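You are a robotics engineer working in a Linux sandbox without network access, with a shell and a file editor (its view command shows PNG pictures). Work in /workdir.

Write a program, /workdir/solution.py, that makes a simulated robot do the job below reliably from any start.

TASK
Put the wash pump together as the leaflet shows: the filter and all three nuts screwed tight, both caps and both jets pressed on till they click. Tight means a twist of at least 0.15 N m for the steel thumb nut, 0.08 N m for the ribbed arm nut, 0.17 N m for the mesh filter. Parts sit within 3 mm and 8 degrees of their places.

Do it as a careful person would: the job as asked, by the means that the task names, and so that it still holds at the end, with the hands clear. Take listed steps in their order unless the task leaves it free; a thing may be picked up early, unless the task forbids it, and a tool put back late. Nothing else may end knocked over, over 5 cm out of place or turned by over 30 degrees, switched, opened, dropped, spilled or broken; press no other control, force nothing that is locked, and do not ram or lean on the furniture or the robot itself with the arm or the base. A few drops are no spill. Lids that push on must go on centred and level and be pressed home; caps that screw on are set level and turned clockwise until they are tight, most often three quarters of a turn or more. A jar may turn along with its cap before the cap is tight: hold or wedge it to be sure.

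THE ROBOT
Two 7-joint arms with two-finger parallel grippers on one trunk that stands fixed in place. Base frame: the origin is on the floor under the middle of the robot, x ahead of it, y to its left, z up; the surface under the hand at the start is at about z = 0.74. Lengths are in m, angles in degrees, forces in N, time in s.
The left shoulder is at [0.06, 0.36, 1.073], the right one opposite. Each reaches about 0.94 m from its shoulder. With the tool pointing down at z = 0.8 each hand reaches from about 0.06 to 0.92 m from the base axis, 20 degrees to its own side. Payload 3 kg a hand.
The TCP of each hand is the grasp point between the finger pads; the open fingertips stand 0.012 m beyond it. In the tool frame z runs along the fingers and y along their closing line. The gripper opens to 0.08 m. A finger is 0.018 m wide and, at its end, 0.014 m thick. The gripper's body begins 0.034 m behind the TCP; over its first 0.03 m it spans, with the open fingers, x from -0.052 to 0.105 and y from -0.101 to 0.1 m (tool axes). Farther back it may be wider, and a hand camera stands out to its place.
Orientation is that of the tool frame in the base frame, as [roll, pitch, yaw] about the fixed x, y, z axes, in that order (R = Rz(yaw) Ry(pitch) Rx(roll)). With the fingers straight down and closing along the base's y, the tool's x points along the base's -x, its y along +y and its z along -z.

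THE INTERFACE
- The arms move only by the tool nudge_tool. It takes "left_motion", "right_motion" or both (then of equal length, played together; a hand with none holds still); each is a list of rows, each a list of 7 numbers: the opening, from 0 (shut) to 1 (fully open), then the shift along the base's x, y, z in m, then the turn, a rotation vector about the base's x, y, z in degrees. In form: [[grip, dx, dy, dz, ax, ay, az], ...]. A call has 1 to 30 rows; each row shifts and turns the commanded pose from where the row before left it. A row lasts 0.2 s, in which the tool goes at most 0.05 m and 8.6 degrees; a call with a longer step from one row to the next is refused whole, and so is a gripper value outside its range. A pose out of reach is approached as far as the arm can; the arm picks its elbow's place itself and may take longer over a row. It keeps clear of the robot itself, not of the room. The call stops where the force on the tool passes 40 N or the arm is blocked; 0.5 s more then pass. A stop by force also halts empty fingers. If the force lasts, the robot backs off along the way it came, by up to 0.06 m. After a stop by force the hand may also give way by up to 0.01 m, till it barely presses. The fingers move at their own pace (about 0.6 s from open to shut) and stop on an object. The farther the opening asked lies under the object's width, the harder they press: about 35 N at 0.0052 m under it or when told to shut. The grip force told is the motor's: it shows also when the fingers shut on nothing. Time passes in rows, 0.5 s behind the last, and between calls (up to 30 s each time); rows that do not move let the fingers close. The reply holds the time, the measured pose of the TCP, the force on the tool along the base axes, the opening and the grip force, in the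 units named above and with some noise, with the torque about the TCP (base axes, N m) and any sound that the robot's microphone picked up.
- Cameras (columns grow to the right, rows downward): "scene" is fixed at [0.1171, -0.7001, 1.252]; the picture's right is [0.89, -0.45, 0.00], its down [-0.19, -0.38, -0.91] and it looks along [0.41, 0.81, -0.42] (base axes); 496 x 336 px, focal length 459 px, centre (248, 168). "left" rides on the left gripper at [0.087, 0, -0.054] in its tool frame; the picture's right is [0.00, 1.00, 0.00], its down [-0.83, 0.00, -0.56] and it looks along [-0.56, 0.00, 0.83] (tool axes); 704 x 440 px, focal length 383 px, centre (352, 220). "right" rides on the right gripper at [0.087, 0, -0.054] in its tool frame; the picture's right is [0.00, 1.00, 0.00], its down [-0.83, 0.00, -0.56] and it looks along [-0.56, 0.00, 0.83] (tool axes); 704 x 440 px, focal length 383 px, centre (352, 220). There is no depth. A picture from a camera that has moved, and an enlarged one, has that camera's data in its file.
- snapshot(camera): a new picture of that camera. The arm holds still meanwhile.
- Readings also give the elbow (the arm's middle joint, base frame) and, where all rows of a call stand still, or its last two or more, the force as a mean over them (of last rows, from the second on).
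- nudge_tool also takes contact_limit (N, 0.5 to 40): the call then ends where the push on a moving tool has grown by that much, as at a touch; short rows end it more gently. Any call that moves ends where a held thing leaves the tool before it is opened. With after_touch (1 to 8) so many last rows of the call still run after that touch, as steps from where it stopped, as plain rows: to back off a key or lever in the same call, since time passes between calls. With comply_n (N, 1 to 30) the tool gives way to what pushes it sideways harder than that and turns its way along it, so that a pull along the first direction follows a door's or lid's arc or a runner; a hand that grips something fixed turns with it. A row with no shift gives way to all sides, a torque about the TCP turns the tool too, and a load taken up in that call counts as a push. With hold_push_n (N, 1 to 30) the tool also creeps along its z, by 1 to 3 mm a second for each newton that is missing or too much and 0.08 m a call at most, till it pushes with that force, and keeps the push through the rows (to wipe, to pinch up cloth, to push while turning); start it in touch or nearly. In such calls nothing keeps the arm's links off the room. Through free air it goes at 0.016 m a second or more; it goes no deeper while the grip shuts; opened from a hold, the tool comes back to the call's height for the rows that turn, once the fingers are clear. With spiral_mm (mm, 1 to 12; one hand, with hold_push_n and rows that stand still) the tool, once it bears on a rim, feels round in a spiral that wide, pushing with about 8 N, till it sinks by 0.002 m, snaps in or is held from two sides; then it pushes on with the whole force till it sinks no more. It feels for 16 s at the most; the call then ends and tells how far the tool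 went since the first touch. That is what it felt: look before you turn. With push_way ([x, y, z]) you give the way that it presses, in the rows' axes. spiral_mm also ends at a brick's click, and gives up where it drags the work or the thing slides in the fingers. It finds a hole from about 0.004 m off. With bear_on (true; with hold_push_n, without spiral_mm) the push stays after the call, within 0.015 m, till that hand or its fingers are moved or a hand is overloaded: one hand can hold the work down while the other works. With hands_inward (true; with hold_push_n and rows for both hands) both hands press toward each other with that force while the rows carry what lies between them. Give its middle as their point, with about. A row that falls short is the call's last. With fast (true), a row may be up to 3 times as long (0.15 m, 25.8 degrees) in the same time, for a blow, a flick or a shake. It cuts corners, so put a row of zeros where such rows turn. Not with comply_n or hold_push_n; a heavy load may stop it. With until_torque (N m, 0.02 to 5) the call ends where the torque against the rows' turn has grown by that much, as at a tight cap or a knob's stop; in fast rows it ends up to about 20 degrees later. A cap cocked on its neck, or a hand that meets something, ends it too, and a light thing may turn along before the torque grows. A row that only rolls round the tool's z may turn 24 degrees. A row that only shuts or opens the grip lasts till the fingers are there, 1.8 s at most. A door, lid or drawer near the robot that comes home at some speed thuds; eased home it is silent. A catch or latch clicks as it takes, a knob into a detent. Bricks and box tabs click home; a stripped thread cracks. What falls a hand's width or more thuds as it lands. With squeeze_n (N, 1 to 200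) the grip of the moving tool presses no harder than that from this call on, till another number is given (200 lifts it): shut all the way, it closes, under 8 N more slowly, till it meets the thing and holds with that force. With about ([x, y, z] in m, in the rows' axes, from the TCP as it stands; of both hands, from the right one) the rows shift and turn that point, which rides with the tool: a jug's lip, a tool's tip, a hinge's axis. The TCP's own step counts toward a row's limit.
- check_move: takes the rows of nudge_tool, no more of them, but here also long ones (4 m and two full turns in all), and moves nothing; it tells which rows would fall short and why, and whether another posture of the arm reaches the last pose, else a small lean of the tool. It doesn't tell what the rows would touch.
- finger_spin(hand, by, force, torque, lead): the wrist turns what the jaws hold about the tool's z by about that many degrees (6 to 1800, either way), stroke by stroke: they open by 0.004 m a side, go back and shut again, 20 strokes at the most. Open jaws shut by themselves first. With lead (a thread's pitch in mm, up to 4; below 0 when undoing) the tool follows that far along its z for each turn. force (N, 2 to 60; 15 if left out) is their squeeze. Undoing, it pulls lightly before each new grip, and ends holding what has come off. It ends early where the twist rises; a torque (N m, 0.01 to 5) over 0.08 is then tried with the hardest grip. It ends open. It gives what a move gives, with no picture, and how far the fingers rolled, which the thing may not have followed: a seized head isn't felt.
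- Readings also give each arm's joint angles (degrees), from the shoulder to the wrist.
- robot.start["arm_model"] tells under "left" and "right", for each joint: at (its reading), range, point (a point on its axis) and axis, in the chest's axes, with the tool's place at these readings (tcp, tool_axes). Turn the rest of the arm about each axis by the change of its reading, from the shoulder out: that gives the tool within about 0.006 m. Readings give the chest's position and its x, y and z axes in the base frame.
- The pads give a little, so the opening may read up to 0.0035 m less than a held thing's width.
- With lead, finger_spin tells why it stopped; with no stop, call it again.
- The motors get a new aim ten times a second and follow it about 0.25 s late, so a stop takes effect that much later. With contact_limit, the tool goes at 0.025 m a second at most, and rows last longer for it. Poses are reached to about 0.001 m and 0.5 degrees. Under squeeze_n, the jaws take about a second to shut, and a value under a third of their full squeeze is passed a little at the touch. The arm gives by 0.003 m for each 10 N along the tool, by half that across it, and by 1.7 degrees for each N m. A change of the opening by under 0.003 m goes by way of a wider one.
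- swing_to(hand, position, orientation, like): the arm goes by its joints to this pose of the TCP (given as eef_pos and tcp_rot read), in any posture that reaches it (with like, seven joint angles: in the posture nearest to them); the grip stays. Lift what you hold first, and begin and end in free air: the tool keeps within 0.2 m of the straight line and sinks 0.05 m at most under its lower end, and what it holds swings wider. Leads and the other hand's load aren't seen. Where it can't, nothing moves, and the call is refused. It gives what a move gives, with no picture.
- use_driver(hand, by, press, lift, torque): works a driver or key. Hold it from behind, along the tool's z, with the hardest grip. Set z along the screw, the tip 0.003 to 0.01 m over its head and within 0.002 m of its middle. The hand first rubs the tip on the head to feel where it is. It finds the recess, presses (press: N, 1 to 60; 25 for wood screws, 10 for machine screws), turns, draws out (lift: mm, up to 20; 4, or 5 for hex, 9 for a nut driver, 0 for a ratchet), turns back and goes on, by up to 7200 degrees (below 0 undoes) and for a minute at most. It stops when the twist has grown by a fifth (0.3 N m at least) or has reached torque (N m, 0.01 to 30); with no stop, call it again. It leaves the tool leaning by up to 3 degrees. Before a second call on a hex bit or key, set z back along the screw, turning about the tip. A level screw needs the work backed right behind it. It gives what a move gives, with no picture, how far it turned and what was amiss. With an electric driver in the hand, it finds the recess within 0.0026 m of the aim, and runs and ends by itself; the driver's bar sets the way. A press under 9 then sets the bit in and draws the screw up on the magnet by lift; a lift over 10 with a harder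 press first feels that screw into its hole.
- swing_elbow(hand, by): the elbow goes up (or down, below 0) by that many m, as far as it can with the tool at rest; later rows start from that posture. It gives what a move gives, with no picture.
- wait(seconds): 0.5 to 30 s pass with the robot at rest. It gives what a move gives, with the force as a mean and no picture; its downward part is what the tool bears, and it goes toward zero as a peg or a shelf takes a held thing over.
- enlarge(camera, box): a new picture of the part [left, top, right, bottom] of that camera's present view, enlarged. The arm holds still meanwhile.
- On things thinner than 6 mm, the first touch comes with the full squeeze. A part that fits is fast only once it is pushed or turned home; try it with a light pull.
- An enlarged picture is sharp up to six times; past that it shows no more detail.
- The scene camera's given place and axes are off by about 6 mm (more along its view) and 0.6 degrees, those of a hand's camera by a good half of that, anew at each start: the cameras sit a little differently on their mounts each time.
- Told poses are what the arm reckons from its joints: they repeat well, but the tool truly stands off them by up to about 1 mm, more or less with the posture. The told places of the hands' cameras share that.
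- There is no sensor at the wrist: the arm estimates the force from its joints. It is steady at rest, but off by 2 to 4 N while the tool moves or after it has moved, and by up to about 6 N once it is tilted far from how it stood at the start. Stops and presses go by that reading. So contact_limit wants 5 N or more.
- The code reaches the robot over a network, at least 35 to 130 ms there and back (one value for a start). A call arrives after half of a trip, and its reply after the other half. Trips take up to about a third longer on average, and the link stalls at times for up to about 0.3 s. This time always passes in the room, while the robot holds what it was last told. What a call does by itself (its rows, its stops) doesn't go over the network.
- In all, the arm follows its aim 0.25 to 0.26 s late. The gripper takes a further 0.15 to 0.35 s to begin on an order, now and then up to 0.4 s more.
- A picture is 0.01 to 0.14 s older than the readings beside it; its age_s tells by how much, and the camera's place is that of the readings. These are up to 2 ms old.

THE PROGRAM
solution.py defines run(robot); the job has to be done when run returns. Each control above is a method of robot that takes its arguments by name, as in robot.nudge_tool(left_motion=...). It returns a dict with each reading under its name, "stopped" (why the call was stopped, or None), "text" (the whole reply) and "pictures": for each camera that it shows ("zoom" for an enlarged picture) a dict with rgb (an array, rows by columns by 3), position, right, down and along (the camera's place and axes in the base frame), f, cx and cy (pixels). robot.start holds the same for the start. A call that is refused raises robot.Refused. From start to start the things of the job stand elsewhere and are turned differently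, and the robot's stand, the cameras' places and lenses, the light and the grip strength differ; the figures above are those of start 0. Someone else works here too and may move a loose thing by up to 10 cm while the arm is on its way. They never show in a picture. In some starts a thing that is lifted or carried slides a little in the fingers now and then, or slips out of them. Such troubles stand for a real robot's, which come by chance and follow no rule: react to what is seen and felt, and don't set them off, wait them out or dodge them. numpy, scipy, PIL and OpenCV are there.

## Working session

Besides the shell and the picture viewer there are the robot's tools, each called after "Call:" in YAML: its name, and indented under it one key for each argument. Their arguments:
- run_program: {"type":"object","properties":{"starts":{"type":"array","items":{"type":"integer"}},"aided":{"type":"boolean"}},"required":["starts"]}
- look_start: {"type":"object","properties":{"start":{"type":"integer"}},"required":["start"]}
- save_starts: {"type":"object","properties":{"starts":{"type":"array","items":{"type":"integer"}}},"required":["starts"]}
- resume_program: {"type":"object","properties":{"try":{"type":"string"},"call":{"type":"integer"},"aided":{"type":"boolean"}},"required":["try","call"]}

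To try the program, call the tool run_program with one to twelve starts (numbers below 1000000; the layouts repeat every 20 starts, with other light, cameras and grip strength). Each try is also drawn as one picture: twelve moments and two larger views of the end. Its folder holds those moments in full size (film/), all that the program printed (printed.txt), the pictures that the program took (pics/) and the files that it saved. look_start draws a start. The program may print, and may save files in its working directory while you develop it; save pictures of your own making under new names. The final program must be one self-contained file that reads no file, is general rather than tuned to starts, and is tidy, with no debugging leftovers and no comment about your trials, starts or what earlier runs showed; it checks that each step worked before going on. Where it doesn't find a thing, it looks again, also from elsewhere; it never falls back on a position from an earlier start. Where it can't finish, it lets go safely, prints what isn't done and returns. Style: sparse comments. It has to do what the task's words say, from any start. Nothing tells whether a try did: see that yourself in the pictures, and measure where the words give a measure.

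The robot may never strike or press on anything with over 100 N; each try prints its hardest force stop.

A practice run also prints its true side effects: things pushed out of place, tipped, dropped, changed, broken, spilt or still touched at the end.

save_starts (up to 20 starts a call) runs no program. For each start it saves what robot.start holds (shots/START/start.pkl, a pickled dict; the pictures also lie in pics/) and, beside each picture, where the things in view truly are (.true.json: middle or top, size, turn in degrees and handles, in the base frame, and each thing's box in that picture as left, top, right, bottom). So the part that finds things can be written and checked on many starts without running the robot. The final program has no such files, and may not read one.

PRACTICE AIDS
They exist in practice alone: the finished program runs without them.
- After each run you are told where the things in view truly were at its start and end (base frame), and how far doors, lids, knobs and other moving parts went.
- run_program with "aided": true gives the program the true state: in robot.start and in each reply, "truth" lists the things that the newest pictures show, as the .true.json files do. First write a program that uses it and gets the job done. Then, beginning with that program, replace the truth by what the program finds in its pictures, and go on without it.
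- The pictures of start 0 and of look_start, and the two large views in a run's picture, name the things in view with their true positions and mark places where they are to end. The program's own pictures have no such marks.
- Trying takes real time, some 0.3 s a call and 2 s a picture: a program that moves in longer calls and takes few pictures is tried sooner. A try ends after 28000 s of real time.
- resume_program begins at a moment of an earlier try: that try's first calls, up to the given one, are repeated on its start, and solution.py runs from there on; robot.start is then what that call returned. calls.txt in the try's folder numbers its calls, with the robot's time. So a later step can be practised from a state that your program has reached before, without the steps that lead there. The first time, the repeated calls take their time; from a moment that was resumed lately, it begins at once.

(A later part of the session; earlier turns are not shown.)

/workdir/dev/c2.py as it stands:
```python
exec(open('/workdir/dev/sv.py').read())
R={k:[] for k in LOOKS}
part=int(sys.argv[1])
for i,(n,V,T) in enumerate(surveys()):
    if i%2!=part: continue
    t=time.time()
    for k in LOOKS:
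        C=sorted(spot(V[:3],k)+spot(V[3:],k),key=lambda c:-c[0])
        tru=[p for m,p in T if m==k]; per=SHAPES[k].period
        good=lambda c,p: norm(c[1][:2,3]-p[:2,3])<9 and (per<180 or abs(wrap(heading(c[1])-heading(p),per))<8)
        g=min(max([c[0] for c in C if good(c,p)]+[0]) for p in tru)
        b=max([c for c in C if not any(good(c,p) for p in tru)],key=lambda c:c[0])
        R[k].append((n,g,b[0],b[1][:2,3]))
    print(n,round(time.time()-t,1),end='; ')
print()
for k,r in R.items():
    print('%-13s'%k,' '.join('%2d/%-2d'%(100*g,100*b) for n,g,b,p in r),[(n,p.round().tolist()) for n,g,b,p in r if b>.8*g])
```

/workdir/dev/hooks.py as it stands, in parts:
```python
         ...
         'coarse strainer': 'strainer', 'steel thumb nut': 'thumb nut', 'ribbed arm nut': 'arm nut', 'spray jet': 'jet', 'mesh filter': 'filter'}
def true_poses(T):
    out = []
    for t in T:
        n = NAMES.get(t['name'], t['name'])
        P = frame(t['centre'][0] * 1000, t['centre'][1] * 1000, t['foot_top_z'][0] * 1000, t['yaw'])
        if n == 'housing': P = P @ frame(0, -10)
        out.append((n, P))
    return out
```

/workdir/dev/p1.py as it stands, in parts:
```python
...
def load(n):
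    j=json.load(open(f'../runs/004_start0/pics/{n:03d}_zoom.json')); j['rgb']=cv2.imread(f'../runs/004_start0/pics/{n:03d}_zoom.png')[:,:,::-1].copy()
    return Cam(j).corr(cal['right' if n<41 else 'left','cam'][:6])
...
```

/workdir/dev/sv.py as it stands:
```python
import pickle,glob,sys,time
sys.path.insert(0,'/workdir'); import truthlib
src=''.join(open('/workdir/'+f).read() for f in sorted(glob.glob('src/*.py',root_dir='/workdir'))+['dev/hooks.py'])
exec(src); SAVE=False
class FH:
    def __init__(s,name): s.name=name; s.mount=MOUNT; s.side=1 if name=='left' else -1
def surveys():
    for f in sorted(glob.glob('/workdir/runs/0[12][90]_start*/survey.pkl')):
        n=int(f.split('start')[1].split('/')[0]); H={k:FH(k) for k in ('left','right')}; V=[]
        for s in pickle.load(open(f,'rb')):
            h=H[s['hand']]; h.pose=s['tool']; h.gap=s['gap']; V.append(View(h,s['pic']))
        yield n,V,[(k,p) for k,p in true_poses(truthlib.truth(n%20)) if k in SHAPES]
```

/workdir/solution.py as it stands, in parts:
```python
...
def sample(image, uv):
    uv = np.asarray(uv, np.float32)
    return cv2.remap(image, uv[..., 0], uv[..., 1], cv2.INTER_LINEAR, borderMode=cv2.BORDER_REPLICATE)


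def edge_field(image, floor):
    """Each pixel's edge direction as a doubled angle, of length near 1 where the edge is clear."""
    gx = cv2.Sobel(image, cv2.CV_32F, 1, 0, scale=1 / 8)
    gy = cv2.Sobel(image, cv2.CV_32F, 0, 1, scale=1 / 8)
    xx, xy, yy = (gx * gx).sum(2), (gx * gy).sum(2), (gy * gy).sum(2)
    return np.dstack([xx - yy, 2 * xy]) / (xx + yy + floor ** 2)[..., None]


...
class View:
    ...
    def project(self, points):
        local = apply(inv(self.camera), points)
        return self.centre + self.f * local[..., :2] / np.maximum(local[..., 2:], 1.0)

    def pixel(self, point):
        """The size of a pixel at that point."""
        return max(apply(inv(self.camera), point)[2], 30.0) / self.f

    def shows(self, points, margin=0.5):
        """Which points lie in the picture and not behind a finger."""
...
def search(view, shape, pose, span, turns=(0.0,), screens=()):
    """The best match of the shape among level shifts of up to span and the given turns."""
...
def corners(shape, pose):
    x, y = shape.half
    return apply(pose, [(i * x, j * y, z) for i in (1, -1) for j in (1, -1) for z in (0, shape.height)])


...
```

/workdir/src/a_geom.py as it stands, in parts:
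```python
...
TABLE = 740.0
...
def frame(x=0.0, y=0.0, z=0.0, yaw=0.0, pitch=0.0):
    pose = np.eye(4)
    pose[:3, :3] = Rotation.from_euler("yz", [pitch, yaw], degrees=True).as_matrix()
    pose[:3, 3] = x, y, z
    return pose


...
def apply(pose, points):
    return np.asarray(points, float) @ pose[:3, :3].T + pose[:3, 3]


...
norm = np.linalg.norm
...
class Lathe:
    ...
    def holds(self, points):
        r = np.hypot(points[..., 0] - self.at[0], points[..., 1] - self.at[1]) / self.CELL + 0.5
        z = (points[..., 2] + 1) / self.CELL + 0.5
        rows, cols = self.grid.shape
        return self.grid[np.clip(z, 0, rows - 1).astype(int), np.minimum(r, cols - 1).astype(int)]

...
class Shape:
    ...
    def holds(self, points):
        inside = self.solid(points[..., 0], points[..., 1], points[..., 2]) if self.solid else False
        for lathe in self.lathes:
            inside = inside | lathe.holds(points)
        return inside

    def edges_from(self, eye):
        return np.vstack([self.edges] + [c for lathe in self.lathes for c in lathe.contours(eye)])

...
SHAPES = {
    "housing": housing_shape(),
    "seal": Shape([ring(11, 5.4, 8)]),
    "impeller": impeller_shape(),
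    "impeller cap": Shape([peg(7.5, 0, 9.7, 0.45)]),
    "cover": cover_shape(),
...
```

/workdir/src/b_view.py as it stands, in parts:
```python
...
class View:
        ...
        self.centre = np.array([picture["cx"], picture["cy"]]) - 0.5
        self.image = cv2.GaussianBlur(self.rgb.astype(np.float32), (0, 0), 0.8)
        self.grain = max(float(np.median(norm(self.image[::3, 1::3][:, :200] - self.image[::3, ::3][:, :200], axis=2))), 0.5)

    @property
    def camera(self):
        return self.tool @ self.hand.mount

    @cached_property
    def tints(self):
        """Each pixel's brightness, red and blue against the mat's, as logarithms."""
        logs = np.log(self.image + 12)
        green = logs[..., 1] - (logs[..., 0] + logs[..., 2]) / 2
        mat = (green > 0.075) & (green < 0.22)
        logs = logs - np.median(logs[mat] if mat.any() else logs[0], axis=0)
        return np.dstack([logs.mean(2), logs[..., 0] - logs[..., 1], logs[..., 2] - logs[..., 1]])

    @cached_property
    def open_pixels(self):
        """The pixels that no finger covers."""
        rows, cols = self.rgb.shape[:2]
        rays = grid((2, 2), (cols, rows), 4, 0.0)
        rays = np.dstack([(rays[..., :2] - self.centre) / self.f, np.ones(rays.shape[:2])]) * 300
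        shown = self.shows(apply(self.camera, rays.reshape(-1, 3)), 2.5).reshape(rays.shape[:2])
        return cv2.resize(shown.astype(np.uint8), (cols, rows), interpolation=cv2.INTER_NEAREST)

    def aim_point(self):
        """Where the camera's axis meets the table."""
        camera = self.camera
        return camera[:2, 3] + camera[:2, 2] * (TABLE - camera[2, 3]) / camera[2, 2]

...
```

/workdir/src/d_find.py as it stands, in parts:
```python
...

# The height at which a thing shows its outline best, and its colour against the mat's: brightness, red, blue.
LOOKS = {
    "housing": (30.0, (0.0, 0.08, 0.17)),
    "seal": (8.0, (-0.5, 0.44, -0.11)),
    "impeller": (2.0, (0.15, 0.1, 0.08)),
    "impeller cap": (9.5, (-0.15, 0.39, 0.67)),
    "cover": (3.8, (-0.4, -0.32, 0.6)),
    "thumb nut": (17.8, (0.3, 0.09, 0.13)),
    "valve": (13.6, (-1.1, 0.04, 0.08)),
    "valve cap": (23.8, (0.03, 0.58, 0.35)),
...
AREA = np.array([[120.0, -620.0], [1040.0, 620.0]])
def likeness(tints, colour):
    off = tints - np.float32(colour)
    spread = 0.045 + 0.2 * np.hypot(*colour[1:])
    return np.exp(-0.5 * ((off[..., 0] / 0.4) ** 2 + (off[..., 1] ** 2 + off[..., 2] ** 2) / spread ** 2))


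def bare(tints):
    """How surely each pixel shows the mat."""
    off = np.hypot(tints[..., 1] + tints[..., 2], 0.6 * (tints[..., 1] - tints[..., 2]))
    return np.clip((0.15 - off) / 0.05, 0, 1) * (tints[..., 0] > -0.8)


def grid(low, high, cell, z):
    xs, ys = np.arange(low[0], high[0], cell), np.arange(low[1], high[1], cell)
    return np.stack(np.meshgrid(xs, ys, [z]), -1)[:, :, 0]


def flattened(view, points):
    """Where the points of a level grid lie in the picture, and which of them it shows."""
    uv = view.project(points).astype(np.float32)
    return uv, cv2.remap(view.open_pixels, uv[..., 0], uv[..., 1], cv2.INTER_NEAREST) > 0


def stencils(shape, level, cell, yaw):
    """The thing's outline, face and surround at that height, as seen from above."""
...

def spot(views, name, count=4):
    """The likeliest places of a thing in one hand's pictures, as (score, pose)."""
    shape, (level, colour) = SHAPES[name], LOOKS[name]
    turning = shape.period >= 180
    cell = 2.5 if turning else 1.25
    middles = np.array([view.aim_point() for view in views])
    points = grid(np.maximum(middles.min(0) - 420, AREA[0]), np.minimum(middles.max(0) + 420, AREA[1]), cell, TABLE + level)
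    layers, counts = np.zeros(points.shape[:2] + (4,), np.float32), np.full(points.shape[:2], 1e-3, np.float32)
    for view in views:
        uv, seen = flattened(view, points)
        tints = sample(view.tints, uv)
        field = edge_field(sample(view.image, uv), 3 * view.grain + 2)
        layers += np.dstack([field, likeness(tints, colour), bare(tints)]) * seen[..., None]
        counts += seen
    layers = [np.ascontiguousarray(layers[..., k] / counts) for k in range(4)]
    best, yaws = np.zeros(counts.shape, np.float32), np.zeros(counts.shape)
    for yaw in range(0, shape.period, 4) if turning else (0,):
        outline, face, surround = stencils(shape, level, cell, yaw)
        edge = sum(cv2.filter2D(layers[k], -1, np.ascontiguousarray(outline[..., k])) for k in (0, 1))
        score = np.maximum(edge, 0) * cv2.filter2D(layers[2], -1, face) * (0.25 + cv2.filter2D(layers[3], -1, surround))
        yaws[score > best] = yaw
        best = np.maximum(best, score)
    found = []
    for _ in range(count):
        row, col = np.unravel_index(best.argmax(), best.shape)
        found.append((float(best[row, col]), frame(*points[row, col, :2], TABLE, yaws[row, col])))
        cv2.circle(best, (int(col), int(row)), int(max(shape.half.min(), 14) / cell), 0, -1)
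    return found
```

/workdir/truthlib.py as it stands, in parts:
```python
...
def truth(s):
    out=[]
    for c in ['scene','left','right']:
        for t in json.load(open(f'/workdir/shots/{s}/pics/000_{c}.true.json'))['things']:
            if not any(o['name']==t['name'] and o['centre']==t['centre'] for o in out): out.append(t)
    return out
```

```bash
cd /workdir; export OPENBLAS_NUM_THREADS=1; sed -i 's/"valve": (13.6,/"valve": (33.5,/' src/d_find.py
python3 - <<'EOF'
s=open('/workdir/dev/sv.py').read()
s=s.replace("        for s in pickle.load(open(f,'rb')):","        T=list(truthlib.truth(n%20))\n        for s in pickle.load(open(f,'rb')):\n            T+=[t for t in s['truth'] if not any(o['name']==t['name'] and np.hypot(*np.subtract(o['centre'],t['centre'])[:2])<.01 for o in T)]").replace("true_poses(truthlib.truth(n%20))","true_poses(T)")
open('/workdir/dev/sv.py','w').write(s)
EOF
python3 dev/c2.py 0 > /tmp/a0 & python3 dev/c2.py 1 > /tmp/a1; wait; cat /tmp/a0; grep valve /tmp/a1
```

```text
21 14.6; 23 14.6; 26 13.7; 28 12.6; 30 13.3; 32 13.1; 36 12.8; 39 12.6; 
housing       72/17 60/14 79/17 82/53 73/20 72/19 75/19 79/18 []
seal          78/13 71/17 85/11 77/12 68/15 81/16 95/12 95/18 []
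impeller      25/39 82/35 51/21 51/45 61/27 52/23 46/33 51/29 [(21, [470.0, 72.0]), (28, [691.0, 421.0])]
impeller cap  71/2  65/1  73/3  65/1  47/2  63/1  85/3  71/1  []
cover         54/4  66/4  60/8  60/5  52/4  63/4  62/6  74/4  []
thumb nut     70/76 67/38 87/43 79/69 101/44 72/35 91/41 103/42 [(21, [412.0, -42.0]), (28, [512.0, -95.0])]
valve          0/37 23/29 38/26 46/23 28/31 30/32 26/25 41/23 [(21, [348.0, 322.0]), (23, [350.0, 411.0]), (30, [346.0, 414.0]), (32, [670.0, 37.0]), (36, [346.0, 415.0])]
valve cap     100/6  76/5  80/20 84/6  81/6  86/10 76/16 77/14 []
filter        45/58 49/8  61/7  44/9  84/19 85/9  84/8  80/9  [(21, [609.0, 58.0])]
strainer      104/21 54/22 89/19 67/65 105/24 94/24 93/23 103/27 [(28, [586.0, -160.0])]
thrust ring    0/104 87/17 84/16 77/51 73/17 74/19 96/18 93/19 [(21, [326.0, -276.0])]
spray arm     69/49 64/41 64/38  0/52 64/62 67/46 51/37 63/43 [(28, [440.0, -238.0]), (30, [350.0, -35.0])]
arm nut       55/60 92/21 63/21 70/17 69/19 86/20 70/21 91/21 [(21, [378.0, 44.0])]
jet           54/4  49/3  51/5   0/51 56/22 49/5  52/3  73/3  [(28, [525.0, -260.0])]
valve         35/25 35/11 42/45 34/22 33/18 29/31 34/32 [(27, [328.0, 37.0]), (34, [348.0, 411.0]), (37, [346.0, 463.0])]
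valve cap     79/8  88/10 78/15 85/63 78/13 88/12 80/13 []
```

```bash
cd /workdir; export OPENBLAS_NUM_THREADS=1
python3 - <<'EOF'
s=open('/workdir/src/d_find.py').read()
import re
s=s.replace("# The height at which a thing shows its outline best,","# The heights at which a thing shows its outline best,")
s=re.sub(r'(": \()([0-9.]+)(, \()', r'\1[\2]\3', s).replace('"valve": ([33.5]','"valve": ([13.6, 33.5]')
a=s.index("def spot(")
s=s[:a]+'''def match(views, shape, colour, points, cell, yaws):
    """How well the thing would explain the pictures at each point of a level grid, and at which yaw."""
    layers, counts = np.zeros(points.shape[:2] + (4,), np.float32), np.full(points.shape[:2], 1e-3, np.float32)
    for view in views:
        uv, seen = flattened(view, points)
        tints = sample(view.tints, uv)
        field = edge_field(sample(view.image, uv), 3 * view.grain + 2)
        layers += np.dstack([field, likeness(tints, colour), bare(tints)]) * seen[..., None]
        counts += seen
    layers = [np.ascontiguousarray(layers[..., k] / counts) for k in range(4)]
    best, best_yaw = np.zeros(counts.shape, np.float32), np.zeros(counts.shape)
    for yaw in yaws:
        outline, face, surround = stencils(shape, points[0, 0, 2] - TABLE, cell, yaw)
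        edge = sum(cv2.filter2D(layers[k], -1, np.ascontiguousarray(outline[..., k])) for k in (0, 1))
        score = np.maximum(edge, 0) * cv2.filter2D(layers[2], -1, face) * (0.25 + cv2.filter2D(layers[3], -1, surround))
        best_yaw[score > best] = yaw
        best = np.maximum(best, score)
    return best, best_yaw


def spot(views, name, count=5):
    """The likeliest places of a thing in one hand's pictures, as (score, pose)."""
    shape, (levels, colour) = SHAPES[name], LOOKS[name]
    cell, yaws = (2.5, range(0, shape.period, 4)) if shape.period >= 180 else (1.25, [0])
    middles = np.array([view.aim_point() for view in views])
    low, high = np.maximum(middles.min(0) - 330, AREA[0]), np.minimum(middles.max(0) + 330, AREA[1])
    scores = 1.0
    for level in levels:
        points = grid(low, high, cell, TABLE + level)
        score, yaw = match(views, shape, colour, points, cell, yaws)
        scores = scores * cv2.dilate(score, np.ones((len(levels),) * 2)) ** (1 / len(levels))
    found = []
    for _ in range(count):
        row, col = np.unravel_index(scores.argmax(), scores.shape)
        found.append((float(scores[row, col]), frame(*points[row, col, :2], TABLE, yaw[row, col])))
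        cv2.circle(scores, (int(col), int(row)), int(max(shape.half.min(), 14) / cell), 0, -1)
    return found
'''
open('/workdir/src/d_find.py','w').write(s)

s=open('/workdir/src/a_geom.py').read()
s=s.replace('''    def edges_from(self, eye):''','''    @cached_property
    def tops(self):
        """Points all over the upper surface."""
        axes = [np.linspace(0.3 - half, half - 0.3, int(half / 1.2) + 2) for half in self.half]
        points = np.stack(np.meshgrid(*axes, np.arange(self.height - 0.3, 0, -1.0)), -1)
        points = points.reshape(-1, *points.shape[2:])
        inside = self.holds(points)
        return points[np.arange(len(points)), inside.argmax(1)][inside.any(1)] + [0, 0, 0.3]

    def edges_from(self, eye):''')
open('/workdir/src/a_geom.py','w').write(s)
EOF
cat > src/e_plan.py <<'EOF'


# ---------------------------------------------------------------- keeping clear

def silhouettes(view, things, margin):
    """The pixels that the things cover, with a margin in mm."""
    mask = np.zeros(view.rgb.shape[:2], np.uint8)
    for shape, pose in things:
        feet = shape.tops * [1, 1, 0]
        uv = view.project(apply(pose, np.vstack([shape.tops, feet])))
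        hull = cv2.convexHull(np.clip(uv, -3000, 3000).astype(np.int32))
        cv2.fillConvexPoly(mask, hull, 1)
        cv2.polylines(mask, [hull], True, 1, int(min(2 * margin / view.pixel(pose[:3, 3]), 99)) + 1)
    return mask


class Terrain:
    """The mat, and whatever stands on or beside it that is not part of the job."""
    CELL = 4.0

    def __init__(self, views, things):
        self.cells = grid(*AREA, self.CELL, TABLE)
        mat, strange, shown = np.zeros((3, *self.cells.shape[:2]), bool)
        for view in views:
            seen, empty, known = self.read(view, things)
            mat, strange, shown = mat | seen & empty, strange | seen & ~empty & ~known, shown | seen
        blocked = cv2.morphologyEx(np.uint8(~mat & (strange | ~shown)), cv2.MORPH_OPEN, np.ones((2, 2), np.uint8))
        self.free = blocked == 0

        # What rises behind the mat may be a leaning leaflet; what lies beside it is taken for a mound.
        index = np.arange(blocked.shape[1])
        last_free = np.maximum.accumulate(np.where(self.free, index, -1), axis=1)
        behind = np.where(last_free < 0, 0, index - last_free)
        beside = cv2.distanceTransform(blocked, cv2.DIST_L2, 3)
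        depth = np.where(self.free.sum(1, keepdims=True) * self.CELL > 200, behind, beside) * self.CELL
        heights = np.minimum(18 + 1.5 * depth, 270)
        self.tops = (self.cells + heights[..., None] * [0, 0, 1])[depth > 0]

    def read(self, view, things):
        uv, seen = flattened(view, self.cells)
        return seen, sample(bare(view.tints), uv) > 0.5, sample(silhouettes(view, things, 4), uv) > 0

    def changed(self, view, things, near):
        """Whether the picture shows something new on the mat near that point."""
        seen, empty, known = self.read(view, things)
        doubtful = cv2.dilate(np.uint8(~self.free), np.ones((19, 19), np.uint8)) > 0
        new = seen & ~empty & ~known & ~doubtful & (norm(self.cells[..., :2] - near[:2], axis=2) < 120)
        return cv2.erode(np.uint8(new), np.ones((3, 3), np.uint8)).any()

    def room(self, things):
        """Each cell's distance from the nearest thing or edge."""
        free = np.uint8(self.free)
        for shape, pose in things:
            cols, rows = np.round((apply(pose, shape.tops)[:, :2] - AREA[0]) / self.CELL).astype(int).T
            free[np.clip(rows, 0, free.shape[0] - 1), np.clip(cols, 0, free.shape[1] - 1)] = 0
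        return cv2.distanceTransform(free, cv2.DIST_L2, 5) * self.CELL


def hand_boxes(opening):
    """The hand's underside: from x, to x, from |y|, to |y|, height."""
    inner = opening / 2
    return np.array([(-9, 9, inner, inner + 14.5, -12), (-10, 10, inner, inner + 21, 5), (-11, 11, inner, inner + 27, 14),
                     (-21, 21, 0, 102, 34), (-33, 33, 0, 105, 56), (28, 53, 0, 18, 42), (-106, -73, 0, 23, 46),
                     (-75, 0, 0, 16, 60), (-55, 55, 0, 55, 100)])


def clearances(tops, point, opening, yaws, sight=0.0):
    """The room that the upright hand has at that point for each yaw, up to 12 mm. Whatever would
    hide a thing of radius sight from the camera counts against it as well."""
    tops = tops - point
    tops = tops[(np.hypot(tops[:, 0], tops[:, 1]) < 125) & (tops[:, 2] > -20)]
    x0, x1, y0, y1, low = hand_boxes(opening).T[..., None]
    over = np.maximum(low - tops[:, 2], 0) * 2
    rooms = []
    for yaw in yaws:
        x, y, z = apply(frame(yaw=-yaw), tops).T
        dx, dy = np.maximum(np.maximum(x0 - x, x - x1), 0), np.maximum(np.maximum(y0 - abs(y), abs(y) - y1), 0)
        gaps = np.sqrt(dx ** 2 + dy ** 2 + over ** 2)
        room = gaps.min(initial=12.0) - np.log1p(np.sum(gaps == 0))
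        hidden = (abs(y) < sight) & (x < -sight) & (x > -90) & (z > -x - sight - 12)
        rooms.append(room * (1 - 0.4 * min(hidden.sum() / 12, 1)) if room > 0 else room)
    return np.array(rooms)
EOF
cat > dev/c3.py <<'EOF'
exec(open('/workdir/dev/sv.py').read())
ims=[]
for i,(n,V,T) in enumerate(surveys()):
    if n not in (22,26,28,31,36,39): continue
    t=time.time()
    th=[]
    for k,p in T:
        v=max(V,key=lambda v:v.shows(corners(SHAPES[k],p)).sum()-norm(v.aim_point()-p[:2,3])/1000)
        th.append((SHAPES[k],search(v,SHAPES[k],p,10)))
    ter=Terrain(V,th)
    im=np.zeros(ter.free.shape+(3,),np.uint8); im[ter.free]=(90,140,90)
    for tops,col in [(ter.tops,(0,0,1))]+[(apply(p,s.tops),(1,.3,0)) for s,p in th]:
        c,r=np.round((tops[:,:2]-AREA[0])/4).astype(int).T; im[r,c]=np.clip(np.outer(80+(tops[:,2]-TABLE)*1.0,col),0,255)
    im=cv2.resize(np.ascontiguousarray(im.transpose(1,0,2)[::-1,::-1]),None,fx=1.6,fy=1.6,interpolation=0); cv2.putText(im,str(n),(5,20),0,.7,(255,255,255),2); ims.append(im)
    out=[]
    for j,(k,p) in enumerate(T):
        if k=='housing': continue
        tops=np.vstack([ter.tops]+[apply(q,s.tops) for m,(s,q) in enumerate(th) if m!=j])
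        c=clearances(tops,th[j][1][:3,3]+[0,0,max(14.5,SHAPES[k].height)],2*SHAPES[k].radius+8,range(0,360,6),10)
        out.append('%s %.0f/%d'%(k[:6],c.max(),(c>4).sum()))
    print(n,round(time.time()-t,1),out,[ter.changed(v,th,v.aim_point()) for v in V])
cv2.imwrite('/tmp/m.png',np.vstack([np.hstack(ims[:3]),np.hstack(ims[3:])]))
EOF
python3 dev/c3.py & python3 dev/c2.py 1 | grep -E "valve |;"; wait
```

```text
22 1.5 ['seal 12/48', 'impell 12/44', 'cover 12/60', 'thrust 12/60', 'spray  12/60', 'valve 12/19', 'strain 12/60', 'impell 12/37', 'thumb  12/60', 'thumb  12/9', 'arm nu 12/7', 'jet 12/36', 'jet 12/22', 'valve  12/30', 'filter 12/60'] [np.False_, np.False_, np.False_, np.False_, np.False_, np.False_]
26 0.8 ['seal 12/50', 'impell 12/35', 'cover 12/60', 'thrust 12/46', 'spray  12/60', 'valve 12/46', 'strain 12/11', 'impell 12/46', 'thumb  12/60', 'thumb  12/60', 'arm nu 12/28', 'jet 12/25', 'jet 12/60', 'valve  12/14', 'filter 12/60'] [np.True_, np.True_, np.False_, np.False_, np.False_, np.False_]
28 0.7 ['seal 12/46', 'impell 12/60', 'cover 12/60', 'thrust 12/60', 'spray  12/17', 'valve 12/34', 'strain 12/60', 'impell 12/60', 'thumb  12/60', 'thumb  12/60', 'arm nu 12/60', 'jet 12/32', 'jet 2/0', 'valve  12/39', 'filter 12/60'] [np.False_, np.False_, np.False_, np.False_, np.False_, np.False_]
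31 0.8 ['seal 12/60', 'impell 12/60', 'cover 12/60', 'thrust 12/19', 'spray  12/60', 'valve 12/60', 'strain 12/9', 'impell 12/46', 'thumb  12/60', 'thumb  12/60', 'arm nu 12/60', 'jet 12/60', 'jet 12/60', 'valve  12/5', 'filter 12/60'] [np.False_, np.False_, np.False_, np.False_, np.False_, np.False_]
36 0.7 ['seal 12/60', 'impell 12/49', 'cover 12/60', 'thrust 12/60', 'spray  12/25', 'valve 12/60', 'strain 12/60', 'impell 12/60', 'thumb  12/60', 'thumb  12/40', 'arm nu 12/60', 'jet 12/36', 'jet 12/60', 'valve  12/60', 'filter 12/60'] [np.False_, np.False_, np.False_, np.False_, np.False_, np.False_]
39 0.7 ['seal 12/35', 'impell 12/60', 'cover 12/60', 'thrust 12/60', 'spray  12/40', 'valve 12/60', 'strain 12/60', 'thumb  12/60', 'thumb  12/11', 'arm nu 12/60', 'jet 12/24', 'jet 12/60', 'valve  12/60', 'filter 12/60', 'impell 10/26'] [np.False_, np.False_, np.False_, np.False_, np.False_, np.False_]
22 12.7; 25 12.6; 27 12.9; 29 11.8; 31 10.1; 34 10.7; 37 10.1; 
valve         39/9  30/15 43/9  40/15 31/20 36/23 32/22 []
valve cap     79/7  88/10 78/15 85/63 78/13 88/9  80/13 []
```

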